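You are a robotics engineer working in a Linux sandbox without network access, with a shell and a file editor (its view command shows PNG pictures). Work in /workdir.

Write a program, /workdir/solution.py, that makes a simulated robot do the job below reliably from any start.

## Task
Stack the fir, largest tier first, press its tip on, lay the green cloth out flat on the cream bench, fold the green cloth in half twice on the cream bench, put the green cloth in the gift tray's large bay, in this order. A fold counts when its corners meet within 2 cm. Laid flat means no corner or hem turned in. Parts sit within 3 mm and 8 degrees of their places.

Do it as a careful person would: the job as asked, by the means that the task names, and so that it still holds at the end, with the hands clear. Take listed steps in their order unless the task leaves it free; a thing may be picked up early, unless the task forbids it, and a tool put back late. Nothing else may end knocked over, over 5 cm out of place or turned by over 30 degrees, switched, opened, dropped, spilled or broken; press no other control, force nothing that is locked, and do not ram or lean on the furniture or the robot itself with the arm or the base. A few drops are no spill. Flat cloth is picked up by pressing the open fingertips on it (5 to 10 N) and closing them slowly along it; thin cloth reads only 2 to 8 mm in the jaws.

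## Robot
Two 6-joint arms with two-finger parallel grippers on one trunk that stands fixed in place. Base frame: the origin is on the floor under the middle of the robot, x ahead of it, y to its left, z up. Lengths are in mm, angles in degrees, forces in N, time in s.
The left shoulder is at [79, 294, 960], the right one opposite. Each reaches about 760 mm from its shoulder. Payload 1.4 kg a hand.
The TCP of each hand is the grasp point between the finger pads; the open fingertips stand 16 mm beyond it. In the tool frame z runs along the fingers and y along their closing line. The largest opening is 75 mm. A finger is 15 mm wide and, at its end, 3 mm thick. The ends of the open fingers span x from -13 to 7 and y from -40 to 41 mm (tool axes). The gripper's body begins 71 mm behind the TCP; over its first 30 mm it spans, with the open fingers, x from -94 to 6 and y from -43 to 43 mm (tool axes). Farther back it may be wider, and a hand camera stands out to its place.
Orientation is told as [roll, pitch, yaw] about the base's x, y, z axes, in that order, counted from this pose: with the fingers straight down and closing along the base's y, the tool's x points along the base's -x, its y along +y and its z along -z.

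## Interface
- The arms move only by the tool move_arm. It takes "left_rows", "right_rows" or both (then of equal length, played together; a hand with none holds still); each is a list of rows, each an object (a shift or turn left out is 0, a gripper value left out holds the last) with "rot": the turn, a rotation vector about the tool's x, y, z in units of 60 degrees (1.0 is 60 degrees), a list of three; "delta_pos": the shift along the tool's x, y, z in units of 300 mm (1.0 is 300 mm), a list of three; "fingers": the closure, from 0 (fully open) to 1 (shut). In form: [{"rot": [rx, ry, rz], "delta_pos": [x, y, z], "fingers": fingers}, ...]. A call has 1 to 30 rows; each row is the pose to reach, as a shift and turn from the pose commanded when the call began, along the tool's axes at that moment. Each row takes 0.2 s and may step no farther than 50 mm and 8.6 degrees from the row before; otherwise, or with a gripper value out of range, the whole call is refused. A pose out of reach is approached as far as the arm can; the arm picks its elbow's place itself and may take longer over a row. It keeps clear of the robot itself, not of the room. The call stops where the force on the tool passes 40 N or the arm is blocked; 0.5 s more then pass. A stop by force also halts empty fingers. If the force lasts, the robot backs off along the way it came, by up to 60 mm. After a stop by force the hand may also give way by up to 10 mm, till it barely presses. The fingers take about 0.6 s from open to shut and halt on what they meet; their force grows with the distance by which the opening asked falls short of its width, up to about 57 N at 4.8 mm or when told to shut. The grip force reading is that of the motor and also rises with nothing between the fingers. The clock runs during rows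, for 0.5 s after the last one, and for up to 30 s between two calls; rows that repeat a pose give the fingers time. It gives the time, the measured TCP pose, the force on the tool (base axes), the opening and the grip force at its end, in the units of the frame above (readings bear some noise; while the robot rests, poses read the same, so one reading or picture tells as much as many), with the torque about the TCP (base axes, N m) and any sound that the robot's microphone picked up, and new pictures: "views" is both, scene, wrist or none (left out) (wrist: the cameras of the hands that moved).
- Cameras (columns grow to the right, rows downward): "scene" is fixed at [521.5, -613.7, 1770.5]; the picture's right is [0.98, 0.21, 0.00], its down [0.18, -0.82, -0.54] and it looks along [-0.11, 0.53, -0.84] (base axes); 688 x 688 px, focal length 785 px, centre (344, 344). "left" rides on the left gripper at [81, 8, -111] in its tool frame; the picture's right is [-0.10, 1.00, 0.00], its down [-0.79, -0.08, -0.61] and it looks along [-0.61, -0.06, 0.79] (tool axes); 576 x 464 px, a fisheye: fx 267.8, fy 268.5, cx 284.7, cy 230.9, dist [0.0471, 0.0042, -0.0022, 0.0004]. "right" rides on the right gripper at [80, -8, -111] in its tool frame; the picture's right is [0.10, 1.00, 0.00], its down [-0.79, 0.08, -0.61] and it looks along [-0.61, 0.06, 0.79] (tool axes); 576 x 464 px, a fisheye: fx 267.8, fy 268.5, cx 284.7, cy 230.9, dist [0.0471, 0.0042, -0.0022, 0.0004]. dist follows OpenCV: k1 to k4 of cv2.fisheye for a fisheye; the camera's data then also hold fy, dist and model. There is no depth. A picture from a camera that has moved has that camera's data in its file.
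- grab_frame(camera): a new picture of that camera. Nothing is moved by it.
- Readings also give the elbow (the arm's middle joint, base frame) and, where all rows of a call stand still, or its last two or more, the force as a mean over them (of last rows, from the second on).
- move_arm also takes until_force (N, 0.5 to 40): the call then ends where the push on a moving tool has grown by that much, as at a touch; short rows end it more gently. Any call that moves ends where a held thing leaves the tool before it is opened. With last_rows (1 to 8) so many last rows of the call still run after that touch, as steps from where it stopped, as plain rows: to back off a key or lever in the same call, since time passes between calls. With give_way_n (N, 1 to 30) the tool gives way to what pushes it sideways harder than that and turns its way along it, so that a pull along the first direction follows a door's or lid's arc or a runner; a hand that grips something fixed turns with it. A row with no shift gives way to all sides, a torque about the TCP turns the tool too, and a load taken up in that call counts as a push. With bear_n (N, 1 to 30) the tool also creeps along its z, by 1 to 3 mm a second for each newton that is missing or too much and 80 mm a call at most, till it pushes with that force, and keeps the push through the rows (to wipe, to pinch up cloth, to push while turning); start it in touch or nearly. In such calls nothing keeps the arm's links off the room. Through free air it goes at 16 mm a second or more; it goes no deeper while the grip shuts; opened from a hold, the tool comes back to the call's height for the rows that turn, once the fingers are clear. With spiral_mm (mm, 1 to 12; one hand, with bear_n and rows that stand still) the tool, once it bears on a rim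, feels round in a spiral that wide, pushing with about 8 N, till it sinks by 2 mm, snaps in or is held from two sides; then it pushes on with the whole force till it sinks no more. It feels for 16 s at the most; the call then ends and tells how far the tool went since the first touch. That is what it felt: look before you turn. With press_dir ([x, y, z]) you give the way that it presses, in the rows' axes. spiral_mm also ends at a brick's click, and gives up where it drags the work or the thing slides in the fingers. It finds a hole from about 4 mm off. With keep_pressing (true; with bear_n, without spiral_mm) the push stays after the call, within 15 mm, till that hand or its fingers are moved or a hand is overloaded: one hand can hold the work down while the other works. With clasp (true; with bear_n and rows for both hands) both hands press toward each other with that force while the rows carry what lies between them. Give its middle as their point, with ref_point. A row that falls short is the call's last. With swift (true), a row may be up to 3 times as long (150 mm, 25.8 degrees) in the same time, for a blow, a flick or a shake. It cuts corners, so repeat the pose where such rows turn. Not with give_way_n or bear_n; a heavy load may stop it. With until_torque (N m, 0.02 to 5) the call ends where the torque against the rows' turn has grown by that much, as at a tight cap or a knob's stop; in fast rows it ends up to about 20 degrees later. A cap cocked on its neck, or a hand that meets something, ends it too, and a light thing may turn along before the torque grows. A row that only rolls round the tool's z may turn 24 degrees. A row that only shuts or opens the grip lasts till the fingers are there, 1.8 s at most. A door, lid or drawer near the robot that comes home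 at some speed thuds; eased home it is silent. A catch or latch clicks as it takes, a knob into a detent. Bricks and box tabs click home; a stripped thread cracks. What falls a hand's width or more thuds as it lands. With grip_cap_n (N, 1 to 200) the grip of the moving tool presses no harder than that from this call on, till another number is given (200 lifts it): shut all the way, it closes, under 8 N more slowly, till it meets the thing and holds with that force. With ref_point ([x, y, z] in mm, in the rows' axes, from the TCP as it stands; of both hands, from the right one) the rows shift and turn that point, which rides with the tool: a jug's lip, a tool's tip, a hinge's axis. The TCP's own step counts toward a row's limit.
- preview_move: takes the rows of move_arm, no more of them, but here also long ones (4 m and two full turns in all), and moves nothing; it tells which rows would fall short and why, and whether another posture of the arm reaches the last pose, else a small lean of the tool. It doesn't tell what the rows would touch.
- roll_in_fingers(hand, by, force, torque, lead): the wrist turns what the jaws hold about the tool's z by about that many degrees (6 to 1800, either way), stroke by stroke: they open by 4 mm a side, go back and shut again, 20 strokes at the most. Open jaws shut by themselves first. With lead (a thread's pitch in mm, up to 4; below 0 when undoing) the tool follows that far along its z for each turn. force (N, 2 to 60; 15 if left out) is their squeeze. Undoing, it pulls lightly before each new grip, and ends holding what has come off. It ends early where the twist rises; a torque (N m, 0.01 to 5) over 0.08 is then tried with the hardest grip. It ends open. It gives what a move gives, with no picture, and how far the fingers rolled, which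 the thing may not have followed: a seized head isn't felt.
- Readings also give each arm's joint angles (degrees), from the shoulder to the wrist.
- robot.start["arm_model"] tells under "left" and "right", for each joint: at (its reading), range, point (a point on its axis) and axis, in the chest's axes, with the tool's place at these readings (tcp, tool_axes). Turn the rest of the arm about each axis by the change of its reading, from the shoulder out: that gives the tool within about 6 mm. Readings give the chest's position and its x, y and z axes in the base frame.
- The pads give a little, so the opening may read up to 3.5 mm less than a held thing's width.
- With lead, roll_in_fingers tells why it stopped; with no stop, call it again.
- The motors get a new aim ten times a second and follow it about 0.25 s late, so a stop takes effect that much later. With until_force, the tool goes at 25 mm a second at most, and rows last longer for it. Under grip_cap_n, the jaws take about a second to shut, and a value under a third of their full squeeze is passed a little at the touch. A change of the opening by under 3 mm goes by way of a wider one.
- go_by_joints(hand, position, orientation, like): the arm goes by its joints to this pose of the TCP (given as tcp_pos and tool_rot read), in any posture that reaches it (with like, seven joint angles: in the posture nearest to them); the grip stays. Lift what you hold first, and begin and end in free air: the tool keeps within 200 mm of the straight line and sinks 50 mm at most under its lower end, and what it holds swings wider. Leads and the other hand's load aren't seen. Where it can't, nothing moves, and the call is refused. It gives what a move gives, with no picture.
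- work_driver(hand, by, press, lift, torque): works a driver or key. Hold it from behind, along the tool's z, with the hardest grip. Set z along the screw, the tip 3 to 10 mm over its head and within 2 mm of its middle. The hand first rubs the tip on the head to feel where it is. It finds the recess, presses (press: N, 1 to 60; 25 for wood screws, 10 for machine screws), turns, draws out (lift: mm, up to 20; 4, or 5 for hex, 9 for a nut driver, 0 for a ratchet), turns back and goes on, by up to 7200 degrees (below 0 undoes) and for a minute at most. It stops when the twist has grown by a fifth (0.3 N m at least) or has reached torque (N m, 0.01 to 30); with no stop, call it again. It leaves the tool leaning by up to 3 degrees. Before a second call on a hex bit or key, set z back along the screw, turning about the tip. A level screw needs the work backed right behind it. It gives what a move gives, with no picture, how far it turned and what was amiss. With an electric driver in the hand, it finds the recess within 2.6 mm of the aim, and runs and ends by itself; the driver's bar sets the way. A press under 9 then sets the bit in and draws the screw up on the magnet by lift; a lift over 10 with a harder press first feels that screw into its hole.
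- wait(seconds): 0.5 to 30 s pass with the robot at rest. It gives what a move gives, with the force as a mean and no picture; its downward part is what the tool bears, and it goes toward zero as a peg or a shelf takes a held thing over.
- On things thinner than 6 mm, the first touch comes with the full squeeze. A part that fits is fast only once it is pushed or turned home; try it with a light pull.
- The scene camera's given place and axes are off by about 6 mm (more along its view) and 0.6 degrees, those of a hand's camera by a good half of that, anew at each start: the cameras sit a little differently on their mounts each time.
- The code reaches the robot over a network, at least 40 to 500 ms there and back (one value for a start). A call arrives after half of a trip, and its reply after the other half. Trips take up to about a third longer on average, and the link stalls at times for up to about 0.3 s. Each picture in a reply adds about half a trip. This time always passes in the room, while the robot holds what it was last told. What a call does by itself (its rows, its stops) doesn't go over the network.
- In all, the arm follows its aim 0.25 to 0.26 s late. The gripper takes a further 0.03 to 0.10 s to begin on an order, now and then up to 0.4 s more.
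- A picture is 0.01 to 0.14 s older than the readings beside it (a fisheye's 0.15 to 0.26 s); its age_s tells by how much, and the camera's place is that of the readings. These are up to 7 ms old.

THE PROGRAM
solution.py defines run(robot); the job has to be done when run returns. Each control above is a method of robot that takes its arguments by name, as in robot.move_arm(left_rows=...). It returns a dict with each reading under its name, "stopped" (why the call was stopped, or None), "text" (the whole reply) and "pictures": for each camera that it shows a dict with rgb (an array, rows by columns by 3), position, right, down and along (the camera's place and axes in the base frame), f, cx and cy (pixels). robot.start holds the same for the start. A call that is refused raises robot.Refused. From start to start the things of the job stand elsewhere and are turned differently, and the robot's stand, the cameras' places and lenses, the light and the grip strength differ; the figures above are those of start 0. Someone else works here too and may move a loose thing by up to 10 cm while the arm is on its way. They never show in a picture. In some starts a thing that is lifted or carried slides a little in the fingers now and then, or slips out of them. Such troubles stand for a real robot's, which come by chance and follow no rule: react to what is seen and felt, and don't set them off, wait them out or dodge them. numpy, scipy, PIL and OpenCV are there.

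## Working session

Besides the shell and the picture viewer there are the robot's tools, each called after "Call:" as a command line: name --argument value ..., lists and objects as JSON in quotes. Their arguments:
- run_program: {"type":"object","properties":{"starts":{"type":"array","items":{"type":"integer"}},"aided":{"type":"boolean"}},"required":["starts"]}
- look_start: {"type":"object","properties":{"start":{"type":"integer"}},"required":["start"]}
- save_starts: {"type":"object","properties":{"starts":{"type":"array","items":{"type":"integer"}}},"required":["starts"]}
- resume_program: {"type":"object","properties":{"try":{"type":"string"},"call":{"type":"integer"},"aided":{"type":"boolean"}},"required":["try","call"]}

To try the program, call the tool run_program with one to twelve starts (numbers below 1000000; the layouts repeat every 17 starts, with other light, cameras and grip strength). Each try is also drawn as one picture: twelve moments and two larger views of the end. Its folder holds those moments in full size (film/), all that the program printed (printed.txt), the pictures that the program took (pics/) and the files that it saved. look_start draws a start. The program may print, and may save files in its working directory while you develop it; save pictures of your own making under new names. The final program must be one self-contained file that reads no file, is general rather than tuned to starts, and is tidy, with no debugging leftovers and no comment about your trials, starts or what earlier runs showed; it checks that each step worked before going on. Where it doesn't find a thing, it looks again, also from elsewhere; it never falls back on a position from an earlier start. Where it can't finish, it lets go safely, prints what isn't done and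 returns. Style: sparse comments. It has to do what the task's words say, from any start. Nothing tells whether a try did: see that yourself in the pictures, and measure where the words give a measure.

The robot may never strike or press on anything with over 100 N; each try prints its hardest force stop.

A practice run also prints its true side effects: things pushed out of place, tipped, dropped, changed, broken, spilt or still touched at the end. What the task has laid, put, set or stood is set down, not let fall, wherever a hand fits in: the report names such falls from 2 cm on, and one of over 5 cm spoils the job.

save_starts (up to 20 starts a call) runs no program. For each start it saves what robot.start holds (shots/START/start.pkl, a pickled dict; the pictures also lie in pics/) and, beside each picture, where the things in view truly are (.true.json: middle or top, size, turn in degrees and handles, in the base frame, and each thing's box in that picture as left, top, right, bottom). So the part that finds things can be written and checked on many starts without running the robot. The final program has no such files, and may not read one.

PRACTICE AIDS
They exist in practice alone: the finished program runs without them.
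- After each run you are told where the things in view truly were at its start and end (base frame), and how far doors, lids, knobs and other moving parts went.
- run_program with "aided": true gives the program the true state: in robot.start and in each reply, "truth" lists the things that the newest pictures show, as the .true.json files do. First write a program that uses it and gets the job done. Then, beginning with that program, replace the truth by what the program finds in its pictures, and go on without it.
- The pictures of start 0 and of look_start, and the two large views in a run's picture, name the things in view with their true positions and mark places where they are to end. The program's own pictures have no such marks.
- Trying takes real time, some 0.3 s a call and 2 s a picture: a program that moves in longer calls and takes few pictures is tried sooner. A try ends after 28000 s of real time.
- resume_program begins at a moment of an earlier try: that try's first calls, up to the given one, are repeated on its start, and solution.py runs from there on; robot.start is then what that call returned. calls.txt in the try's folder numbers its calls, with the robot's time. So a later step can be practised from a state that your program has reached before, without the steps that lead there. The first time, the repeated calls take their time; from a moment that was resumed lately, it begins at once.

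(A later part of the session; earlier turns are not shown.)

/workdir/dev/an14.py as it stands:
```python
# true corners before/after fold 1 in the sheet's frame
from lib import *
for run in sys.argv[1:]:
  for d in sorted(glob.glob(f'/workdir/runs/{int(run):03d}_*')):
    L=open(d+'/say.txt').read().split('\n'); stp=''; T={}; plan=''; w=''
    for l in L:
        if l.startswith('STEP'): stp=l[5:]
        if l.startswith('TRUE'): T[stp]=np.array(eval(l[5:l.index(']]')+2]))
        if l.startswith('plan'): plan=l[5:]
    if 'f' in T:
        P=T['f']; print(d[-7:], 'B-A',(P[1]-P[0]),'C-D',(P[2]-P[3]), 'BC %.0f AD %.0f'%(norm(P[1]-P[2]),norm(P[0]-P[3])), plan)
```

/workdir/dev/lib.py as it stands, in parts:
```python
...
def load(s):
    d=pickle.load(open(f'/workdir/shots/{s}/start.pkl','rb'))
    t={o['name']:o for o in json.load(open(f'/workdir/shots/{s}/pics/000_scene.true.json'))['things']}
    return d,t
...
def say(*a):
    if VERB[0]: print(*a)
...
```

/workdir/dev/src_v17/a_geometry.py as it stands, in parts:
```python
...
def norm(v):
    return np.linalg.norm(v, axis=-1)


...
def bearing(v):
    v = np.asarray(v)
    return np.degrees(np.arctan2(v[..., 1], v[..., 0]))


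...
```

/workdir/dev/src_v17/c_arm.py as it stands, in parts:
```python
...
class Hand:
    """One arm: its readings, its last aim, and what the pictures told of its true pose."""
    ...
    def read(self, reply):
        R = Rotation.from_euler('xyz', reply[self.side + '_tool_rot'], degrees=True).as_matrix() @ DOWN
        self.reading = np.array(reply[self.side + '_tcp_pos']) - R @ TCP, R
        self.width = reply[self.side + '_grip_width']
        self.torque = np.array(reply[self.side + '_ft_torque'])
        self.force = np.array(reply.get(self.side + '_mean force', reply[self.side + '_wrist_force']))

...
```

Call:
run_program --starts '[96,134,135,136,137,138,139,140,142,143,144,145]' --aided true

```text
start 96: the program ran to its end; ended at 608 s after 282 calls; force stops 0; side effects: none; picture: runs/059_start96/film.png
truly, at the start (base frame, mm): largest fir tier middle [266.0, -36.0, 748.0], turned 132.0 degrees; large fir tier middle [360.0, -103.0, 748.0], turned -87.0 degrees; middle fir tier middle [615.0, -72.0, 748.0], turned 130.0 degrees; small fir tier middle [507.0, -109.0, 748.0], turned -55.0 degrees; smallest fir tier middle [513.0, -31.0, 748.0], turned 56.0 degrees; fir tip middle [370.0, -17.0, 755.0], turned 168.0 degrees; green cloth middle [514.0, 241.0, 742.0], its own corners [[328.0, 344.0, 741.0], [593.0, 229.0, 742.0], [717.0, 161.0, 741.0], [556.0, 278.0, 741.0]], 65% lying open; cream bench top [507.0, 5.0, 740.0], turned -90.0 degrees; gift tray's large bay top [482.0, -290.0, 745.0], turned -90.0 degrees; fir tree foot middle [317.0, -240.0, 809.0], turned -90.0 degrees; gift tray middle [432.0, -290.0, 755.0], turned -90.0 degrees
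truly, at the end (base frame, mm): largest fir tier middle [317.0, -241.0, 787.0], turned 106.0 degrees; large fir tier middle [316.0, -241.0, 804.0], turned -108.0 degrees; middle fir tier middle [317.0, -241.0, 821.0], turned 50.0 degrees; small fir tier middle [317.0, -241.0, 838.0], turned -104.0 degrees; smallest fir tier middle [316.0, -241.0, 855.0], turned -22.0 degrees; fir tip middle [317.0, -241.0, 879.0], turned 119.0 degrees; green cloth middle [493.0, -295.0, 748.0], its own corners [[429.0, -193.0, 746.0], [430.0, -197.0, 747.0], [444.0, -198.0, 748.0], [427.0, -206.0, 748.0]], 27% lying open; cream bench top [507.0, 5.0, 740.0], turned -90.0 degrees; gift tray's large bay top [482.0, -290.0, 745.0], turned -90.0 degrees; fir tree foot middle [317.0, -241.0, 809.0], turned -90.0 degrees; gift tray middle [432.0, -290.0, 755.0], turned -90.0 degrees

start 134: the program ran to its end; ended at 631 s after 322 calls; force stops 0; side effects: none; picture: runs/059_start134/film.png
truly, at the start (base frame, mm): largest fir tier middle [401.0, -59.0, 748.0], turned -110.0 degrees; large fir tier middle [649.0, 44.0, 748.0], turned -144.0 degrees; middle fir tier middle [311.0, -34.0, 748.0], turned 90.0 degrees; small fir tier middle [550.0, 18.0, 748.0], turned -8.0 degrees; smallest fir tier middle [448.0, 33.0, 748.0], turned 122.0 degrees; fir tip middle [616.0, -71.0, 755.0], turned -136.0 degrees; green cloth middle [543.0, 253.0, 742.0], its own corners [[351.0, 344.0, 741.0], [623.0, 245.0, 742.0], [750.0, 186.0, 741.0], [583.0, 292.0, 741.0]], 65% lying open; cream bench top [557.0, 55.0, 740.0], turned -90.0 degrees; gift tray's large bay top [532.0, -240.0, 745.0], turned -90.0 degrees; fir tree foot middle [367.0, -190.0, 809.0],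 turned -90.0 degrees; gift tray middle [482.0, -240.0, 755.0], turned -90.0 degrees
truly, at the end (base frame, mm): largest fir tier middle [366.0, -190.0, 787.0], turned -107.0 degrees; large fir tier middle [366.0, -190.0, 804.0], turned 133.0 degrees; middle fir tier middle [366.0, -190.0, 821.0], turned 81.0 degrees; small fir tier middle [366.0, -190.0, 838.0], turned 15.0 degrees; smallest fir tier middle [366.0, -190.0, 855.0], turned 72.0 degrees; fir tip middle [365.0, -190.0, 880.0], turned 171.0 degrees; green cloth middle [536.0, -232.0, 748.0], its own corners [[468.0, -139.0, 746.0], [466.0, -140.0, 746.0], [469.0, -140.0, 748.0], [466.0, -150.0, 749.0]], 27% lying open; cream bench top [557.0, 55.0, 740.0], turned -90.0 degrees; gift tray's large bay top [532.0, -240.0, 745.0], turned -90.0 degrees; fir tree foot middle [365.0, -190.0, 809.0], turned -90.0 degrees; gift tray middle [482.0, -240.0, 755.0], turned -90.0 degrees

start 135: the program ran to its end; ended at 575 s after 260 calls; force stops 0; side effects: none; picture: runs/059_start135/film.png
truly, at the start (base frame, mm): largest fir tier middle [330.0, -145.0, 748.0], turned 59.0 degrees; large fir tier middle [505.0, -100.0, 748.0], turned -123.0 degrees; middle fir tier middle [244.0, -79.0, 748.0], turned -62.0 degrees; small fir tier middle [335.0, -59.0, 748.0], turned 7.0 degrees; smallest fir tier middle [427.0, -69.0, 748.0], turned -146.0 degrees; fir tip middle [202.0, -183.0, 755.0], turned -64.0 degrees; green cloth middle [446.0, 168.0, 742.0], its own corners [[269.0, 287.0, 741.0], [523.0, 149.0, 742.0], [640.0, 70.0, 741.0], [491.0, 201.0, 741.0]], 64% lying open; cream bench top [457.0, -45.0, 740.0], turned -90.0 degrees; gift tray's large bay top [432.0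, -340.0, 745.0], turned -90.0 degrees; fir tree foot middle [267.0, -290.0, 809.0], turned -90.0 degrees; gift tray middle [382.0, -340.0, 755.0], turned -90.0 degrees
truly, at the end (base frame, mm): largest fir tier middle [267.0, -291.0, 787.0], turned 19.0 degrees; large fir tier middle [267.0, -291.0, 804.0], turned 177.0 degrees; middle fir tier middle [267.0, -291.0, 821.0], turned -89.0 degrees; small fir tier middle [267.0, -291.0, 838.0], turned -42.0 degrees; smallest fir tier middle [267.0, -291.0, 855.0], turned 158.0 degrees; fir tip middle [267.0, -291.0, 880.0], turned -41.0 degrees; green cloth middle [437.0, -333.0, 748.0], its own corners [[368.0, -242.0, 746.0], [366.0, -242.0, 746.0], [373.0, -242.0, 747.0], [370.0, -247.0, 749.0]], 27% lying open; cream bench top [457.0, -45.0, 740.0], turned -90.0 degrees; gift tray's large bay top [432.0, -340.0, 745.0], turned -90.0 degrees; fir tree foot middle [267.0, -291.0, 809.0], turned -90.0 degrees; gift tray middle [382.0, -340.0, 755.0], turned -90.0 degrees

start 136: the program ran to its end; ended at 619 s after 296 calls; force stops 0; side effects: none; picture: runs/059_start136/film.png
truly, at the start (base frame, mm): largest fir tier middle [271.0, 13.0, 748.0], turned 148.0 degrees; large fir tier middle [526.0, -23.0, 748.0], turned -95.0 degrees; middle fir tier middle [359.0, 57.0, 748.0], turned -61.0 degrees; small fir tier middle [607.0, -57.0, 748.0], turned -74.0 degrees; smallest fir tier middle [395.0, -84.0, 748.0], turned -167.0 degrees; fir tip middle [454.0, -74.0, 755.0], turned 111.0 degrees; green cloth middle [484.0, 314.0, 742.0], its own corners [[339.0, 469.0, 741.0], [555.0, 278.0, 742.0], [652.0, 175.0, 741.0], [537.0, 334.0, 741.0]], 65% lying open; cream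 bench top [507.0, 55.0, 740.0], turned -90.0 degrees; gift tray's large bay top [482.0, -240.0, 745.0], turned -90.0 degrees; fir tree foot middle [317.0, -190.0, 809.0], turned -90.0 degrees; gift tray middle [432.0, -240.0, 755.0], turned -90.0 degrees
truly, at the end (base frame, mm): largest fir tier middle [318.0, -191.0, 787.0], turned 158.0 degrees; large fir tier middle [318.0, -191.0, 804.0], turned -152.0 degrees; middle fir tier middle [318.0, -190.0, 821.0], turned -118.0 degrees; small fir tier middle [318.0, -191.0, 838.0], turned -125.0 degrees; smallest fir tier middle [318.0, -191.0, 855.0], turned 162.0 degrees; fir tip middle [318.0, -191.0, 880.0], turned 85.0 degrees; green cloth middle [480.0, -236.0, 748.0], its own corners [[408.0, -147.0, 746.0], [406.0, -149.0, 746.0], [409.0, -149.0, 748.0], [403.0, -156.0, 749.0]], 26% lying open; cream bench top [507.0, 55.0, 740.0], turned -90.0 degrees; gift tray's large bay top [482.0, -240.0, 745.0], turned -90.0 degrees; fir tree foot middle [318.0, -191.0, 809.0], turned -90.0 degrees; gift tray middle [432.0, -240.0, 755.0], turned -90.0 degrees

start 137: the program ran to its end; ended at 721 s after 291 calls; force stops 0; side effects: none; picture: runs/059_start137/film.png
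truly, at the start (base frame, mm): largest fir tier middle [375.0, -70.0, 748.0], turned -91.0 degrees; large fir tier middle [572.0, -104.0, 748.0], turned 12.0 degrees; middle fir tier middle [238.0, -157.0, 748.0], turned -81.0 degrees; small fir tier middle [218.0, -70.0, 748.0], turned -119.0 degrees; smallest fir tier middle [432.0, -144.0, 748.0], turned -145.0 degrees; fir tip middle [357.0, -156.0, 755.0], turned 7.0 degrees; green cloth middle [472.0, 143.0, 742.0], its own corners [[288.0, 251.0, 741.0], [550.0, 129.0, 742.0], [672.0, 55.0, 741.0], [516.0, 178.0, 741.0]], 65% lying open; cream bench top [457.0, -45.0, 740.0], turned -90.0 degrees; gift tray's large bay top [432.0, -340.0, 745.0], turned -90.0 degrees; fir tree foot middle [267.0, -290.0, 809.0], turned -90.0 degrees; gift tray middle [382.0, -340.0, 755.0], turned -90.0 degrees
truly, at the end (base frame, mm): largest fir tier middle [269.0, -290.0, 787.0], turned -142.0 degrees; large fir tier middle [269.0, -290.0, 804.0], turned -65.0 degrees; middle fir tier middle [269.0, -290.0, 821.0], turned -82.0 degrees; small fir tier middle [269.0, -290.0, 838.0], turned -102.0 degrees; smallest fir tier middle [269.0, -290.0, 855.0], turned 176.0 degrees; fir tip middle [269.0, -290.0, 879.0], turned -15.0 degrees; green cloth middle [436.0, -328.0, 748.0], its own corners [[369.0, -234.0, 746.0], [366.0, -237.0, 746.0], [367.0, -237.0, 749.0], [363.0, -244.0, 749.0]], 27% lying open; cream bench top [457.0, -45.0, 740.0], turned -90.0 degrees; gift tray's large bay top [432.0, -340.0, 745.0], turned -90.0 degrees; fir tree foot middle [269.0, -290.0, 809.0], turned -90.0 degrees; gift tray middle [382.0, -340.0, 755.0], turned -90.0 degrees

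start 138: the program ran to its end; ended at 573 s after 282 calls; force stops 0; side effects: none; picture: runs/059_start138/film.png
truly, at the start (base frame, mm): largest fir tier middle [478.0, -87.0, 748.0], turned 127.0 degrees; large fir tier middle [691.0, -71.0, 748.0], turned -129.0 degrees; middle fir tier middle [393.0, -137.0, 748.0], turned 168.0 degrees; small fir tier middle [556.0, -177.0, 748.0], turned -100.0 degrees; smallest fir tier middle [566.0, -78.0, 748.0], turned 65.0 degrees; fir tip middle [331.0, -121.0, 755.0], turned -26.0 degrees; green cloth middle [519.0, 178.0, 742.0], its own corners [[338.0, 290.0, 741.0], [597.0, 162.0, 742.0], [717.0, 88.0, 741.0], [563.0, 213.0, 741.0]], 65% lying open; cream bench top [557.0, -45.0, 740.0], turned -90.0 degrees; gift tray's large bay top [532.0, -340.0, 745.0], turned -90.0 degrees; fir tree foot middle [367.0, -290.0, 809.0], turned -90.0 degrees; gift tray middle [482.0, -340.0, 755.0], turned -90.0 degrees
truly, at the end (base frame, mm): largest fir tier middle [367.0, -293.0, 787.0], turned 71.0 degrees; large fir tier middle [367.0, -293.0, 804.0], turned 166.0 degrees; middle fir tier middle [367.0, -293.0, 821.0], turned 163.0 degrees; small fir tier middle [367.0, -292.0, 838.0], turned -163.0 degrees; smallest fir tier middle [367.0, -293.0, 855.0], turned -9.0 degrees; fir tip middle [367.0, -292.0, 880.0], turned -43.0 degrees; green cloth middle [542.0, -343.0, 748.0], its own corners [[481.0, -242.0, 746.0], [482.0, -244.0, 747.0], [483.0, -249.0, 748.0], [478.0, -253.0, 749.0]], 27% lying open; cream bench top [557.0, -45.0, 740.0], turned -90.0 degrees; gift tray's large bay top [532.0, -340.0, 745.0], turned -90.0 degrees; gift tray middle [482.0, -340.0, 755.0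], turned -90.0 degrees; fir tree foot middle [367.0, -292.0, 809.0], turned -90.0 degrees

start 139: the program ran to its end; ended at 657 s after 273 calls; force stops 0; side effects: none; picture: runs/059_start139/film.png
truly, at the start (base frame, mm): largest fir tier middle [432.0, -137.0, 748.0], turned -89.0 degrees; large fir tier middle [564.0, -148.0, 748.0], turned -126.0 degrees; middle fir tier middle [327.0, -132.0, 748.0], turned 52.0 degrees; small fir tier middle [583.0, -225.0, 748.0], turned -55.0 degrees; smallest fir tier middle [685.0, -131.0, 748.0], turned 111.0 degrees; fir tip middle [463.0, -201.0, 755.0], turned -3.0 degrees; green cloth middle [538.0, 130.0, 742.0], its own corners [[334.0, 189.0, 741.0], [617.0, 135.0, 742.0], [753.0, 97.0, 741.0], [573.0, 173.0, 741.0]], 65% lying open; cream bench top [557.0, -95.0, 740.0], turned -90.0 degrees; gift tray's large bay top [532.0, -390.0, 745.0], turned -90.0 degrees; fir tree foot middle [367.0, -340.0, 809.0], turned -90.0 degrees; gift tray middle [482.0, -390.0, 755.0], turned -90.0 degrees
truly, at the end (base frame, mm): largest fir tier middle [367.0, -340.0, 787.0], turned -121.0 degrees; large fir tier middle [367.0, -340.0, 804.0], turned 169.0 degrees; middle fir tier middle [367.0, -340.0, 821.0], turned 32.0 degrees; small fir tier middle [367.0, -341.0, 838.0], turned -109.0 degrees; smallest fir tier middle [367.0, -341.0, 855.0], turned 41.0 degrees; fir tip middle [367.0, -340.0, 879.0], turned -24.0 degrees; green cloth middle [540.0, -387.0, 748.0], its own corners [[476.0, -289.0, 746.0], [474.0, -292.0, 746.0], [479.0, -293.0, 749.0], [475.0, -299.0, 749.0]], 27% lying open; cream bench top [557.0, -95.0, 740.0], turned -90.0 degrees; gift tray's large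 bay top [532.0, -390.0, 745.0], turned -90.0 degrees; fir tree foot middle [367.0, -340.0, 809.0], turned -90.0 degrees; gift tray middle [482.0, -390.0, 755.0], turned -90.0 degrees

start 140: the program ran to its end; ended at 489 s after 206 calls; force stops 3, the hardest at 52 N; side effects: play cloth on the floor; picture: runs/059_start140/film.png
truly, at the start (base frame, mm): largest fir tier middle [334.0, -164.0, 748.0], turned -70.0 degrees; large fir tier middle [597.0, -58.0, 748.0], turned 154.0 degrees; middle fir tier middle [245.0, -145.0, 748.0], turned 63.0 degrees; small fir tier middle [486.0, -80.0, 748.0], turned 93.0 degrees; smallest fir tier middle [414.0, -61.0, 748.0], turned -105.0 degrees; fir tip middle [256.0, -76.0, 755.0], turned 159.0 degrees; green cloth middle [432.0, 202.0, 742.0], its own corners [[277.0, 347.0, 741.0], [506.0, 171.0, 742.0], [609.0, 76.0, 741.0], [483.0, 227.0, 741.0]], 65% lying open; cream bench top [457.0, -45.0, 740.0], turned -90.0 degrees; gift tray's large bay top [432.0, -340.0, 745.0], turned -90.0 degrees; fir tree foot middle [267.0, -290.0, 809.0], turned -90.0 degrees; gift tray middle [382.0, -340.0, 755.0], turned -90.0 degrees
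truly, at the end (base frame, mm): largest fir tier middle [267.0, -291.0, 787.0], turned -104.0 degrees; large fir tier middle [267.0, -291.0, 804.0], turned 108.0 degrees; middle fir tier middle [267.0, -291.0, 821.0], turned 37.0 degrees; small fir tier middle [267.0, -291.0, 838.0], turned 7.0 degrees; smallest fir tier middle [267.0, -291.0, 855.0], turned -167.0 degrees; fir tip middle [267.0, -291.0, 879.0], turned 121.0 degrees; cream bench top [457.0, -45.0, 740.0], turned -90.0 degrees; gift tray's large bay top [432.0, -340.0, 745.0], turned -90.0 degrees; fir tree foot middle [267.0, -291.0, 809.0], turned -90.0 degrees; gift tray middle [382.0, -340.0, 755.0], turned -90.0 degrees
Stopped, since the cloth was not found. Not done: lay the cloth flat, fold it once, fold it again, put it in the large bay.

start 142: the program ran to its end; ended at 614 s after 290 calls; force stops 0; side effects: none; picture: runs/059_start142/film.png
truly, at the start (base frame, mm): largest fir tier middle [322.0, -98.0, 748.0], turned 154.0 degrees; large fir tier middle [421.0, -121.0, 748.0], turned -50.0 degrees; middle fir tier middle [262.0, -177.0, 748.0], turned -172.0 degrees; small fir tier middle [394.0, -227.0, 748.0], turned 60.0 degrees; smallest fir tier middle [479.0, -219.0, 748.0], turned 55.0 degrees; fir tip middle [537.0, -111.0, 755.0], turned -38.0 degrees; green cloth middle [386.0, 126.0, 742.0], its own corners [[197.0, 222.0, 741.0], [466.0, 116.0, 742.0], [591.0, 53.0, 741.0], [427.0, 164.0, 741.0]], 65% lying open; cream bench top [457.0, -95.0, 740.0], turned -90.0 degrees; gift tray's large bay top [432.0, -390.0, 745.0], turned -90.0 degrees; fir tree foot middle [267.0, -340.0, 809.0], turned -90.0 degrees; gift tray middle [382.0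, -390.0, 755.0], turned -90.0 degrees
truly, at the end (base frame, mm): largest fir tier middle [269.0, -341.0, 787.0], turned 106.0 degrees; large fir tier middle [269.0, -341.0, 804.0], turned -105.0 degrees; middle fir tier middle [269.0, -341.0, 821.0], turned 147.0 degrees; small fir tier middle [269.0, -341.0, 838.0], turned 37.0 degrees; smallest fir tier middle [269.0, -341.0, 855.0], turned -4.0 degrees; fir tip middle [269.0, -341.0, 879.0], turned -130.0 degrees; green cloth middle [442.0, -385.0, 748.0], its own corners [[377.0, -289.0, 746.0], [375.0, -292.0, 746.0], [379.0, -293.0, 748.0], [374.0, -298.0, 749.0]], 27% lying open; cream bench top [457.0, -95.0, 740.0], turned -90.0 degrees; gift tray's large bay top [432.0, -390.0, 745.0], turned -90.0 degrees; fir tree foot middle [269.0, -341.0, 809.0], turned -90.0 degrees; gift tray middle [382.0, -390.0, 755.0], turned -90.0 degrees

start 143: the program ran to its end; ended at 633 s after 319 calls; force stops 0; side effects: none; picture: runs/059_start143/film.png
truly, at the start (base frame, mm): largest fir tier middle [641.0, -30.0, 748.0], turned -56.0 degrees; large fir tier middle [544.0, 17.0, 748.0], turned 99.0 degrees; middle fir tier middle [354.0, -75.0, 748.0], turned 154.0 degrees; small fir tier middle [446.0, 55.0, 748.0], turned 50.0 degrees; smallest fir tier middle [513.0, -57.0, 748.0], turned 66.0 degrees; fir tip middle [325.0, 54.0, 755.0], turned -18.0 degrees; green cloth middle [519.0, 316.0, 742.0], its own corners [[353.0, 448.0, 741.0], [595.0, 290.0, 742.0], [705.0, 203.0, 741.0], [567.0, 345.0, 741.0]], 65% lying open; cream bench top [557.0, 55.0, 740.0], turned -90.0 degrees; gift tray's large bay top [532.0, -240.0, 745.0], turned -90.0 degrees; fir tree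 foot middle [367.0, -190.0, 809.0], turned -90.0 degrees; gift tray middle [482.0, -240.0, 755.0], turned -90.0 degrees
truly, at the end (base frame, mm): largest fir tier middle [368.0, -190.0, 787.0], turned -62.0 degrees; large fir tier middle [367.0, -189.0, 804.0], turned 66.0 degrees; middle fir tier middle [367.0, -190.0, 821.0], turned 145.0 degrees; small fir tier middle [367.0, -190.0, 838.0], turned -2.0 degrees; smallest fir tier middle [367.0, -190.0, 855.0], turned 27.0 degrees; fir tip middle [367.0, -190.0, 880.0], turned -67.0 degrees; green cloth middle [537.0, -225.0, 748.0], its own corners [[471.0, -130.0, 746.0], [471.0, -132.0, 747.0], [473.0, -131.0, 748.0], [469.0, -139.0, 749.0]], 28% lying open; cream bench top [557.0, 55.0, 740.0], turned -90.0 degrees; gift tray's large bay top [532.0, -240.0, 745.0], turned -90.0 degrees; fir tree foot middle [367.0, -190.0, 809.0], turned -90.0 degrees; gift tray middle [482.0, -240.0, 755.0], turned -90.0 degrees

start 144: the program ran to its end; ended at 598 s after 264 calls; force stops 0; side effects: none; picture: runs/059_start144/film.png
truly, at the start (base frame, mm): largest fir tier middle [301.0, -116.0, 748.0], turned -109.0 degrees; large fir tier middle [508.0, -49.0, 748.0], turned 95.0 degrees; middle fir tier middle [414.0, -72.0, 748.0], turned 128.0 degrees; small fir tier middle [339.0, 7.0, 748.0], turned 163.0 degrees; smallest fir tier middle [234.0, -13.0, 748.0], turned -100.0 degrees; fir tip middle [421.0, -3.0, 755.0], turned -134.0 degrees; green cloth middle [438.0, 216.0, 742.0], its own corners [[271.0, 347.0, 741.0], [514.0, 191.0, 742.0], [626.0, 105.0, 741.0], [486.0, 245.0, 741.0]], 65% lying open; cream bench top [457.0, 5.0, 740.0], turned -90.0 degrees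; gift tray's large bay top [432.0, -290.0, 745.0], turned -90.0 degrees; fir tree foot middle [267.0, -240.0, 809.0], turned -90.0 degrees; gift tray middle [382.0, -290.0, 755.0], turned -90.0 degrees
truly, at the end (base frame, mm): largest fir tier middle [268.0, -241.0, 787.0], turned -121.0 degrees; large fir tier middle [268.0, -241.0, 804.0], turned -121.0 degrees; middle fir tier middle [268.0, -241.0, 821.0], turned 109.0 degrees; small fir tier middle [268.0, -241.0, 838.0], turned 106.0 degrees; smallest fir tier middle [268.0, -241.0, 855.0], turned -54.0 degrees; fir tip middle [268.0, -241.0, 879.0], turned -178.0 degrees; green cloth middle [441.0, -292.0, 748.0], its own corners [[377.0, -194.0, 746.0], [376.0, -197.0, 746.0], [377.0, -200.0, 748.0], [373.0, -205.0, 749.0]], 26% lying open; cream bench top [457.0, 5.0, 740.0], turned -90.0 degrees; gift tray's large bay top [432.0, -290.0, 745.0], turned -90.0 degrees; fir tree foot middle [268.0, -241.0, 809.0], turned -90.0 degrees; gift tray middle [382.0, -290.0, 755.0], turned -90.0 degrees

start 145: the program ran to its end; ended at 680 s after 290 calls; force stops 0; side effects: none; picture: runs/059_start145/film.png
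truly, at the start (base frame, mm): largest fir tier middle [274.0, -114.0, 748.0], turned -19.0 degrees; large fir tier middle [567.0, -85.0, 748.0], turned 95.0 degrees; middle fir tier middle [229.0, 69.0, 748.0], turned -93.0 degrees; small fir tier middle [452.0, -54.0, 748.0], turned 97.0 degrees; smallest fir tier middle [372.0, -100.0, 748.0], turned 77.0 degrees; fir tip middle [452.0, 3.0, 755.0], turned 105.0 degrees; green cloth middle [462.0, 218.0, 742.0], its own corners [[297.0, 351.0, 741.0], [538.0, 192.0, 742.0], [648.0, 104.0, 741.0], [511.0, 246.0, 741.0]], 65% lying open; cream bench top [507.0, 5.0, 740.0], turned -90.0 degrees; gift tray's large bay top [482.0, -290.0, 745.0], turned -90.0 degrees; fir tree foot middle [317.0, -240.0, 809.0], turned -90.0 degrees; gift tray middle [432.0, -290.0, 755.0], turned -90.0 degrees
truly, at the end (base frame, mm): largest fir tier middle [316.0, -242.0, 787.0], turned -43.0 degrees; large fir tier middle [316.0, -242.0, 804.0], turned 47.0 degrees; middle fir tier middle [317.0, -242.0, 821.0], turned -14.0 degrees; small fir tier middle [317.0, -242.0, 838.0], turned -152.0 degrees; smallest fir tier middle [317.0, -242.0, 855.0], turned 59.0 degrees; fir tip middle [316.0, -242.0, 879.0], turned 42.0 degrees; green cloth middle [489.0, -285.0, 748.0], its own corners [[427.0, -188.0, 746.0], [425.0, -192.0, 746.0], [422.0, -194.0, 748.0], [418.0, -201.0, 752.0]], 28% lying open; cream bench top [507.0, 5.0, 740.0], turned -90.0 degrees; gift tray's large bay top [482.0, -290.0, 745.0], turned -90.0 degrees; fir tree foot middle [316.0, -242.0, 809.0], turned -90.0 degrees; gift tray middle [432.0, -290.0, 755.0], turned -90.0 degrees
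```

```bash
cd /workdir/dev && python rep.py 59 260; python an22.py 59; python an14.py 59 | cut -c1-50
```

```text
96 |b [0.65] |d S [0.67] [0.97 z19] |d S [0.94] [1.0 z13] |f w1.8/1.9 [4,4] chk+0+3,4 |g [3,4] [3,2] w2.0 <11> chk+4+0,14 |p <19> <21> <24> w2.8 <19> chk+0+1,7
134 |b [0.65] |d S [0.62] S [0.64] [0.95] |d S [0.88] [1.0 z4] |f w2.0/1.7 [3,5] chk-1+3,3 |g [4,4] w2.8 <9> chk+2+0,7 |p <9> <10> w2.5 <11> chk+0+0,7
135 |b [0.64] |d S [0.66] [0.94] |d S [0.91] [1.0 z14] |f w1.8/1.8 [2,4] chk+0+3,7 |g [2,3] [2,4] w2.5 <8> chk+2+0,4 |p <8> <7> w2.2 <7> chk+0+0,6
136 |b [0.65] |d S [0.66] [0.95] |d S [0.86] [0.97 z19] |f w1.7/1.7 [1,4] chk-2-1,4 |g [3,4] [1,5] w2.2 <8> chk+6+1,5 |p <9> <8> w1.7 <10> chk+0-1,8
137 |b [0.65] |d S [0.65] [0.95] |d S [0.85] [1.0 z4] |f w1.7/1.7 [4,4] chk+1+3,3 |g [4,4] w2.1 <8> chk+0+0,5 |p <9> <10> w2.1 <12> chk+3-2,6
138 |b [0.65] |d S [0.67] [0.97 z13] |d S [0.89] [1.0 z11] |f w1.9/1.9 [0,2] chk-1+3,4 |g [1,2] [1,3] w2.1 <10> chk+0+1,6 |p <11> <12> <14> w2.7 <11> chk+2-1,5
139 |b [0.65] |d S [0.66] [0.95] |d S [0.88] [1.0 z8] |f w1.7/2.0 [3,4] chk-1+0,3 |g [4,5] [4,4] w2.2 <9> chk+1+2,5 |p <9> w3.1 <10> chk+3-1,6
140 |b [0.65] |d S [0.66] [0.95] |d S [0.93] STOP193 STOP193 STOP194 STOP194 STOP195 STOP195
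142 |b [0.65] |d S [0.64] [0.93] |d S [0.93] [1.0 z7] |f w1.9/1.9 [3,5] chk-4+5,3 |g [4,5] [4,3] w2.1 <9> chk-1+4,6 |p <8> <9> w2.1 <9> chk+2-1,6
143 |b [0.65] |d S [0.63] S [0.65] [0.94] |d S [0.91] [1.0 z3] |f w1.9/1.9 [2,5] chk-1+2,4 |g [3,5] [3,3] w2.3 <9> chk+2+0,5 |p <9> w2.7 <9> chk+3+0,7
144 |b [0.65] |d S [0.65] [0.95] |d S [0.86] [0.97 z21] |f w1.9/1.9 [1,3] chk-2-4,3 |g [1,3] [1,8] w1.9 <10> chk+5+2,6 |p <11> <10> w2.7 <12> chk+0-1,6
145 |b SLIP [0.65] |d S [0.65] [0.94] |d S [0.93] [1.0 z4] |f w1.9/2.2 [4,5] chk-1+2,2 |g [4,5] [5,5] w2.2 <14> chk+0+2,6 |p <15> <16> w3.5 <16> chk+1-3,9
134   2, -3  -3, -3   7, -5 | clamp   0,  0  -1, -0  -1, -0 A -1 w 2.5 | haul  -1,  1   5,  4   5,  3 x1
135  -1, -2  -5,  4  -0,  2 | clamp   0, -1   1,  0   0,  0 A -1 w 2.2 | haul   1,  1   4,  1   5,  0 x1
136   2, -2  -4,  1   2, -5 | clamp   0,  0   0, -1   0, -1 A -5 w 1.7 | haul  -0, -0   6,  1   7,  1 x1
137   3, -4   0, -5   5, -9 | clamp   0,  0   0,  0   0,  0 A -1 w 2.1 | haul  -0,  1   3,  3   5,  3 x1
138   1, -1   5, -2  11, -8 | clamp   0,  0   0,  0  -0,  1 A  0 w 2.7 | haul   1,  2   2,  4  -0,  5 x1
139   4, -1   2,  1   8, -3 | clamp  -1, -1  -1, -0  -1, -1 A  0 w 3.1 | haul  -0,  1   3,  2   2,  4 x1
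142   4, -3   3,  0   8, -3 | clamp  -1, -0   0,  0   0,  0 A  0 w 2.1 | haul  -0,  1   1,  2   1,  1 x1
143   4, -2  -1, -1   7, -6 | clamp  -1,  1  -1,  1  -1,  1 A -3 w 2.7 | haul  -1,  1   3,  2   3,  3 x1
144   1, -1   4, -2   8, -7 | clamp   0,  0   0,  0   1,  0 A  0 w 2.7 | haul   2,  0   2,  2   2,  3 x1
145   3, -3   4, -7  11,-11 | clamp   1,  0  -0,  1  -0,  1 A -2 w 3.5 | haul   0,  1   2,  1   2,  2 x1
 96   4, -0  -1, 15  12, -5 | clamp   0,  0   1, -0   1, -0 A  0 w 2.8 | haul  -0,  1   3,  0   0,  4 x1
tart134 B-A [3 1 0] C-D [0 5 1] BC 382 AD 378 [414
tart135 B-A [ 1 -2  1] C-D [-2  3  0] BC 381 AD 37
tart136 B-A [1 1 0] C-D [-3  2  0] BC 379 AD 378 [
tart137 B-A [3 3 0] C-D [-1  4  1] BC 380 AD 379 [
tart138 B-A [0 0 1] C-D [-1  2  0] BC 380 AD 378 [
tart139 B-A [1 3 0] C-D [-1  4  1] BC 379 AD 378 [
tart142 B-A [2 2 0] C-D [-1  5  1] BC 380 AD 377 [
tart143 B-A [0 2 1] C-D [0 5 1] BC 380 AD 377 [412
tart144 B-A [1 1 0] C-D [-2  2 12] BC 377 AD 376 [
tart145 B-A [3 3 0] C-D [0 5 1] BC 380 AD 378 [400
start96 B-A [0 4 1] C-D [-1  4  0] BC 380 AD 380 [
```

```bash
cd /workdir/dev; tac ../runs/059_start140/say.txt | awk '{print} /^drape/{exit}' | tac | cut -c1-210 | head -48; grep -E "^(drape|shift|SHEET|TRUE|room)" ../runs/059_start140/say.txt | cut -c1-140; python film.py 330 4 59:140 -t d
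```

```text
drape [462.7 104.1 -3.5] 100 [-0. -0.] True
  . 186 r t 426.6 n 17 [453.2 -51.7 786.4] e [0.1 -0.4 0.2] F [-2.4 -0.4 0.3] w 0.0 
   glance right 28 / 31 twist [18.3 -6.9 -0.2 0. -2.1 -1.8] x [0.3 0. -0.9 0. -0. 0. ] sd [4. 3.4 3.9] [2.8 2.2 3.2]
   shows 46 1.0
  . 187 l t 430.9 n 15 [472.2 263.3 783.8] e [-0.5 0.2 1.1] F [-2.2 0.3 0.5] w 0.0 
   glance left 46 / 48 twist [18. -5.7 4.2 -0.2 -3.2 3.6] x [0.7 -0. -1.4 -0.3 -0.2 0.3] sd [5.2 4.2 3.8] [2.3 3.3 0.6]
   shows 57 1.0
  . 188 r t 433.5 n 5 [453.7 -51.5 754.8] e [0.7 -0.2 1.6] F [-0.4 0.1 0.7] w 0.0 
  . 188 l t 433.5 n 5 [471.9 263.3 750. ] e [-0.8 0.2 0.3] F [-1.8 0.3 1. ] w 0.0 
  . 189 r t 435.8 n 7 [455.4 -55.5 742.1] e [0.9 7.1 11.4] F [2. -1.2 9.6] w 0.0 
  . 189 l t 435.8 n 7 [472.5 263.1 742.3] e [1.2 -0.8 4.1] F [-1.4 0.1 8.4] w 0.0 
  . 190 r t 437.4 n 3 [455. -54.2 741.8] e [0.5 8.4 13.1] F [-0.8 -2.5 11.2] w 0.0 
  . 190 l t 437.4 n 3 [472.4 263.2 742.1] e [1.1 -0.7 4.9] F [-1.5 0.2 10.5] w 0.0 
  . 191 r t 440.2 n 9 [372.2 -53.5 742.2] e [2.7 12.4 12. ] F [3. 0.4 9.5] w 0.0 
  . 191 l t 440.2 n 9 [398.5 258.6 742.9] e [29.6 -2.7 2.5] F [4.1 0.4 12.8] w 0.0 
   lags [array([1.5, -0.5, 2.6]), array([-12.1, 1.9, -0.2])]
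  . 192 r t 443.1 n 9 [293.9 -59.4 742.7] e [-3.3 8.3 15.1] F [2. -0.1 8.7] w 0.0 
  . 192 l t 443.1 n 9 [311.3 256.8 743.1] e [29.9 -2.4 0.5] F [3.3 0.7 14.8] w 0.0 
   lags [array([0.4, 2.5, 1.5]), array([-11.1, 0.9, -0.5])]
  . 193 r t 445.9 n 8 [214.1 -60.2 746.2] e [0. 0. 0.] F [3.1 0.2 7.1] w 0.0 stopped in row 8 (left hand): the force on the tool passed its limit at 42 N (the readings are from after the stop); the commanded po
  . 193 l t 445.9 n 8 [262.1 251.9 744. ] e [0. 0. 0.] F [10.4 1.2 37. ] w 0.0 stopped in row 8 (left hand): the force on the tool passed its limit at 42 N (the readings are from after the stop); the commanded 
  . 194 r t 447.7 n 6 [214.5 -61.7 744.9] e [0. 0. 0.] F [0.1 -0.3 1.5] w 0.0 stopped in row 5 (left hand): the force on the tool passed its limit at 52 N (the readings are from after the stop); the commanded p
  . 194 l t 447.7 n 6 [261.8 252.1 744. ] e [0. 0. 0.] F [0.5 -0.5 19.7] w 0.0 stopped in row 5 (left hand): the force on the tool passed its limit at 52 N (the readings are from after the stop); the commanded 
  . 195 r t 449.6 n 6 [214.1 -63. 745.5] e [0. 0. 0.] F [-1.1 -0.1 -0.2] w 0.0 stopped in row 5 (left hand): the force on the tool passed its limit at 50 N (the readings are from after the stop); the commanded 
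  . 195 l t 449.6 n 6 [258.8 252.4 743.7] e [0. 0. 0.] F [1.8 -0.3 21.5] w 0.0 stopped in row 5 (left hand): the force on the tool passed its limit at 50 N (the readings are from after the stop); the commanded 
  . 196 r t 451.2 n 3 [215.4 -63.4 785.3] e [1.1 -0.5 -4.7] F [-0.4 -1.2 -1.8] w 0.0 {'stops so far': '3, the hardest at 52 N'}
  . 196 l t 451.2 n 3 [250.3 253.7 787.3] e [-8.4 1.3 -2.1] F [0.3 -0.3 -2.1] w 0.0 {'stops so far': '3, the hardest at 52 N'}
   RESTATE
  . 197 l t 452.4 n 0 [258.4 253. 790.2] e [-0.4 0.6 0.2] F [0.9 -0.9 0.2] w 0.0 {'stops so far': '3, the hardest at 52 N'}
  . 198 l t 456.1 n 13 [276.2 299.8 983.9] e [1.2 -0.2 -1.2] F [-0.4 -1. -0.2] w 0.0 {'stops so far': '3, the hardest at 52 N'}
   RESTATE
  . 199 r t 457.3 n 0 [213.9 -63. 788.9] e [-0.2 -0. -1.1] F [0.8 0.5 -0.5] w 0.0 {'stops so far': '3, the hardest at 52 N'}
  . 200 r t 461.9 n 18 [136.1 -591.3 983.2] e [-1.4 -1.5 -1.8] F [0.7 0. -1.4] w 0.0 {'stops so far': '3, the hardest at 52 N'}
  . 202 l t 467.4 n 18 [350.7 156.9 949.5] e [0.1 -0.4 -0. ] F [-1.1 1.2 -0.7] w 74.9 {'stops so far': '3, the hardest at 52 N'}
   glance left 112 / 116 twist [8.5 -15.4 -1. -3.1 -4.3 3.8] x [1.6 -1.3 -0.1 -0.7 -0.3 0.1] sd [4.1 4. 3.7] [1.3 1.3 0.9]
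NOTE peer
  . 203 l t 472.9 n 19 [254.7 392. 985.8] e [-0.1 1.2 0.8] F [1.4 0. 1.7] w 74.9 {'stops so far': '3, the hardest at 52 N'}
  . 204 r t 479.8 n 29 [280.9 -83.3 948. ] e [-0.6 -0.6 -0.5] F [-1.2 -1. 0. ] w 74.9 {'stops so far': '3, the hardest at 52 N'}
   glance right 81 / 90 twist [12.5 1.1 -1.4 1.7 -1.6 -2.1] x [0.2 0.1 0.6 0.3 -0.2 0.1] sd [3.3 3.9 3.2] [1.2 1.2 1. ]
NOTE peer
  . 205 r t 483.6 n 9 [409. -270.3 949.1] e [-0.6 0.3 -0.4] F [-0.9 -0.8 -0.1] w 74.9 {'stops so far': '3, the hardest at 52 N'}
   glance right 148 / 167 twist [12.7 -6.2 -0.2 0.4 -3. -2. ] x [-0.1 0.5 0.6 0.1 -0.1 0. ] sd [2.7 2.4 2.4] [0.6 0.7 0.5]
NOTE peer
  . 206 r t 489.2 n 16 [254.3 -390.7 984.1] e [-0.6 0.1 -0.9] F [0.8 -0.4 1.2] w 74.9 {'stops so far': '3, the hardest at 52 N'}
cpu 37.346246412999996
room [474.7 -54.7 -1. ] [394.1 -348.3 -1. ]
SHEET [425.9 177.1 11.1] [165] [370. 300. 382. 292.] area 0.613
TRUE [[302, 341, 741], [527, 160, 742], [629, 63, 741], [505, 217, 741]] 0.65 758.0
shift [472.7 191.1 21.3] [326.6 145. 0. ] [array([-82.9, 140.6]), array([13.7, -114.8])] strain 23 23
SHEET [287.4 156.1 166.1] [159] [384. 296. 371. 297.] area 0.631
TRUE [[232, 357, 742], [372, 95, 742], [428, -32, 741], [378, 160, 741]] 0.66 759.0
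drape [414.2 99.3 -1.4] 125 [-0. -1.7] True
SHEET [444.2 123.7 178.2] [75] [384. 295. 379. 284.] area 0.927
TRUE [[257, 275, 741], [247, -18, 741], [626, -25, 741], [533, 146, 741]] 0.95 753.0
shift [431.9 119.8 -90.9] [344.5 114.8 0. ] [array([157.4, -17.9]), array([-162.4, -28.1])] strain 49 49
SHEET [348.8 117.5 85.6] [71] [381. 280. 385. 286.] area 0.91
TRUE [[193, -63, 741], [476, -89, 741], [503, 289, 741], [329, 216, 741]] 0.93 755.0
drape [462.7 104.1 -3.5] 125 [-0. -0.] False
drape [462.7 104.1 -3.5] 150 [-0. -0.] False
drape [462.7 104.1 -3.5] 100 [-0. -0.] True
```

View /workdir/dev/a.jpg

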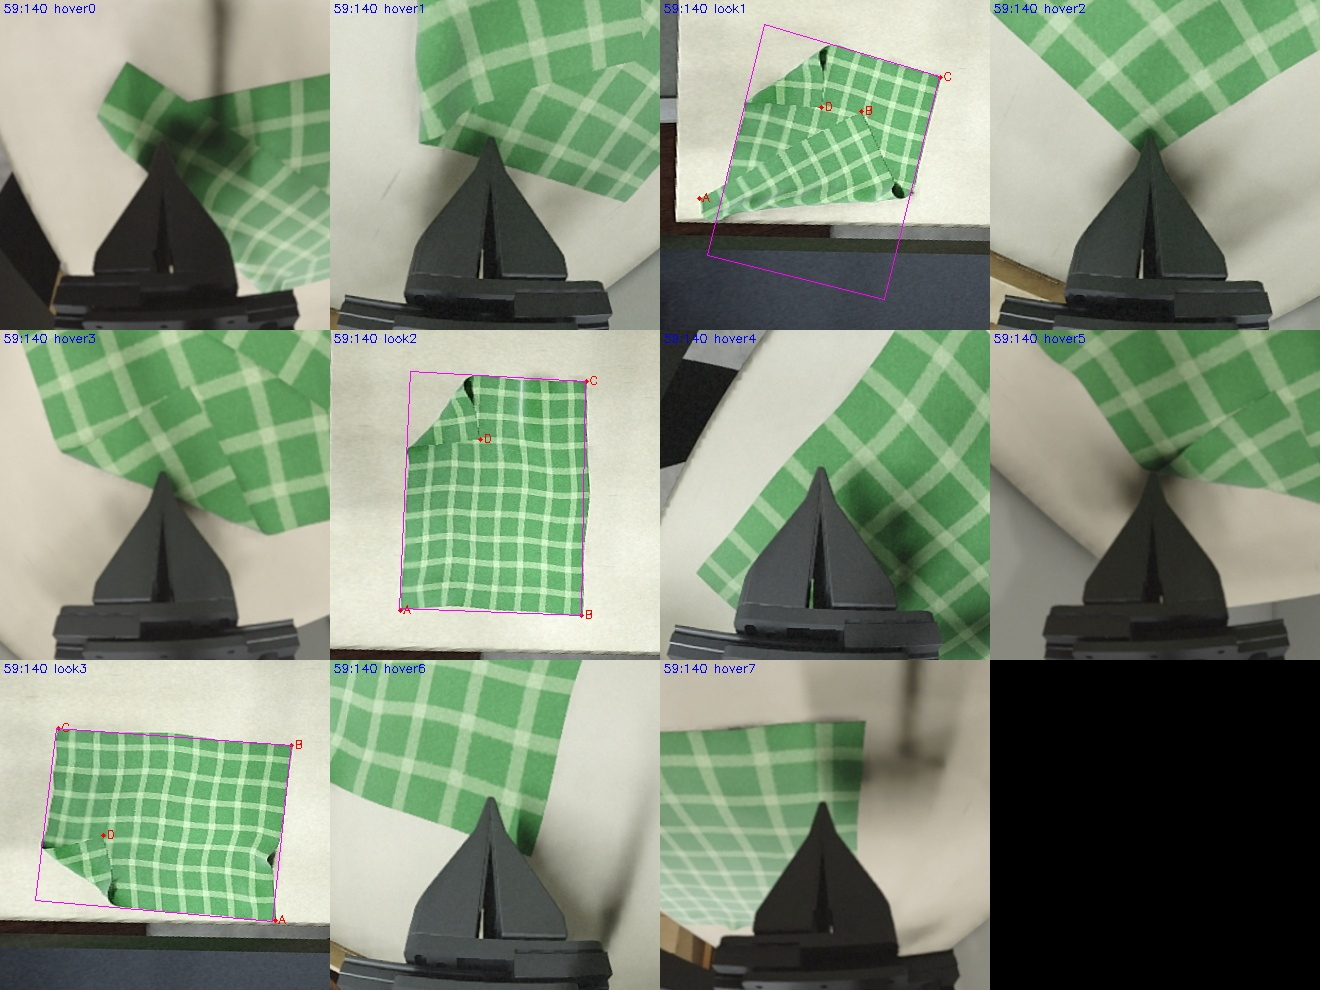

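```bash
cd /workdir/dev && cat > an23.py <<'E'
from lib import *
import re
rows=[]
for run in sys.argv[1:]:
  for d in sorted(glob.glob(f'/workdir/runs/{int(run):03d}_*')):
    L=open(d+'/say.txt').read().split('\n'); log=None; kind=''; n=0
    for i,l in enumerate(L):
        if l.startswith(('drape','shift','push','swing')): kind=l[:5]; n=0
        if l.startswith('   lags'):
            lags=eval(l[8:],{'array':np.array}); n+=1
            for lag,t in zip(lags,L[i-len(lags):i]):
                V=[np.array(x.split(),float) for x in re.findall(r'\[([^\]]*)\]',t)[:3]]
                rows.append((kind,norm(lag[:2]),V[2][2]))
                if norm(lag[:2])>11 or V[2][2]>19:
                    log=log or pickle.load(open(d+'/log.pkl','rb')); c=int(t.split()[1]); side={'l':'left','r':'right'}[t.split()[2]]
                    h=Hand(side,log[c][2]); R=h.reading[1]
                    print(run,d.split('start')[1],kind,n,side[0],V[0],'lag',lag,'F',V[2],'z',np.round(R[:2,2]*100),'x',round(bearing(R[:,0])))
for k in set(r[0] for r in rows): A=np.array([r[1:] for r in rows if r[0]==k]); print(k,len(A),np.percentile(A,[50,90,99],axis=0).T)
E
python an23.py 54 55 58 59 | cut -c1-150
```

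```text
54 106 drape 3 l [234.3 274.2 740. ] lag [-20.1   3.2   1. ] F [ 6.6 -0.1 22.2] z [-20.  -2.] x -94
54 106 drape 4 l [276.8 272.7 740.2] lag [19.4  5.2  0.8] F [-4.8  1.8 24.1] z [-13.  -3.] x -95
54 112 drape 3 l [226.7 269.3 741.4] lag [-12.3   4.   -0.4] F [ 5.3  0.2 20.6] z [-21.   1.] x -89
54 113 shift 2 l [287.3 292.1 739. ] lag [-11.1   2.    2. ] F [ 4.1  0.7 18. ] z [14. -0.] x -123
54 113 shift 2 l [473.8 271.8 734.7] lag [-17.5   6.5   6.3] F [ 3.7 -2.1 16.4] z [17. -3.] x -93
54 113 shift 3 l [388.5 281.8 734.8] lag [-23.4   3.8   6.2] F [ 5.  -0.7 19.2] z [21. -2.] x -93
54 113 shift 4 r [437.5 -35.4 738.6] lag [-11.4   1.9   2.4] F [-3.7 -1.9  6.1] z [2. 5.] x 149
54 113 shift 4 l [320.3 281.2 776.4] lag [ 14.7  -1.2 -35.4] F [ 1.5  0.  -0.3] z [5. 3.] x -94
54 113 drape 3 l [277.4 280.9 738.7] lag [-6.7 -4.2  2.3] F [ 4.4 -0.5 20.1] z [ 9. -1.] x 116
54 113 drape 4 l [247. 284. 740.] lag [-6.6 -4.2  1. ] F [ 5.1 -0.5 20.4] z [ 6. -0.] x 116
54 113 drape 5 l [335.3 274.  741.4] lag [-9.8  6.3 -0.4] F [-1.2  0.2  0.9] z [15. -4.] x 115
54 113 drape 7 l [470.5 278.5 737.5] lag [25.4  2.3  3.5] F [-6.9  0.1  6.2] z [ 3. -3.] x 116
54 113 drape 8 l [535.5 274.9 776.1] lag [-11.1   5.9 -35.1] F [-1.3 -0.3  0.1] z [13. -4.] x 115
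55 108 drape 3 l [219.1 280.1 742.5] lag [-4.9 -4.1 -1.5] F [ 5.8 -0.5 21.7] z [-17.   3.] x 90
55 115 drape 4 l [284.8 281.1 741.1] lag [11.5  2.4 -0.1] F [-4.3  0.1 14.7] z [-11.  -6.] x -92
55 116 drape 3 l [248.  179.4 742.6] lag [-8.7  1.7  0.1] F [ 4.5  1.8 19.2] z [  1. -28.] x 89
55 119 drape 3 r [233.7 -11.7 743.6] lag [-5.   0.7 -2.6] F [ 5.3  0.2 20.9] z [6. 1.] x -84
58 128 drape 4 r [331.8  12.4 740.4] lag [-13.4  -2.7   3.7] F [-3.2 -0.4  9.3] z [-2. 26.] x 120
58 128 drape 4 r [325.5 -29.4 740.3] lag [-10.8  -3.1   3.8] F [-3.5 -0.5  9.3] z [-2. 26.] x 120
58 130 shift 2 l [300.7 288.3 738.6] lag [-13.4   1.2   2.4] F [ 4.7  0.9 19.2] z [14.  1.] x -121
58 130 shift 3 l [388.3 287.9 736.8] lag [-13.6   3.    4.2] F [ 3.5 -1.1 14.4] z [15. -1.] x -92
58 130 shift 4 l [355.7 282.3 737. ] lag [-11.8   3.4   4. ] F [ 4.3  0.5 15.2] z [15. -1.] x -92
58 93 drape 3 l [203.  253.4 743. ] lag [11.   1.5 -2. ] F [ 1.4 -0.3  6.8] z [-31.  -0.] x -91
59 135 drape 3 l [233.3 275.3 739.7] lag [-19.3   4.8   1.3] F [ 6.9  0.5 23.3] z [-19.  -1.] x -89
59 140 drape 1 l [398.5 258.6 742.9] lag [-12.1   1.9  -0.2] F [ 4.1  0.4 12.8] z [ -4. -26.] x 86
59 140 drape 2 l [311.3 256.8 743.1] lag [-11.1   0.9  -0.5] F [ 3.3  0.7 14.8] z [ -6. -26.] x 86
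59 142 drape 3 l [220.4 281.4 742. ] lag [-6.3 -0.7  0.6] F [ 7.6 -0.6 29.4] z [-24. -27.] x 92
59 142 drape 4 l [285.9 280.8 743.7] lag [11.2 -0.2 -1.1] F [-4.2 -0.3 13.3] z [ -6. -28.] x 91
59 96 drape 2 l [309.  182.6 740.8] lag [-14.5   3.6   1.6] F [ 5.2  0.5 19.4] z [ 13. -30.] x 85
59 96 drape 3 l [249.3 181.7 741.7] lag [-11.4   2.5   0.2] F [ 5.7 -0.4 21.8] z [  7. -21.] x 86
59 96 drape 4 r [336.5   9.4 740.6] lag [-12.    0.3   3.5] F [-3.3 -0.1 10.4] z [ 2. 33.] x 122
push  141 [[1.2 2.3 3.2]
 [5.  6.9 8.1]]
drape 1394 [[ 3.5  6.7 11.2]
 [ 9.7 13.  17.1]]
shift 648 [[ 2.6  5.4 11.4]
 [ 7.2 10.1 15.8]]
swing 384 [[ 1.9  3.5  5.6]
 [ 5.6  7.4 10.5]]
```

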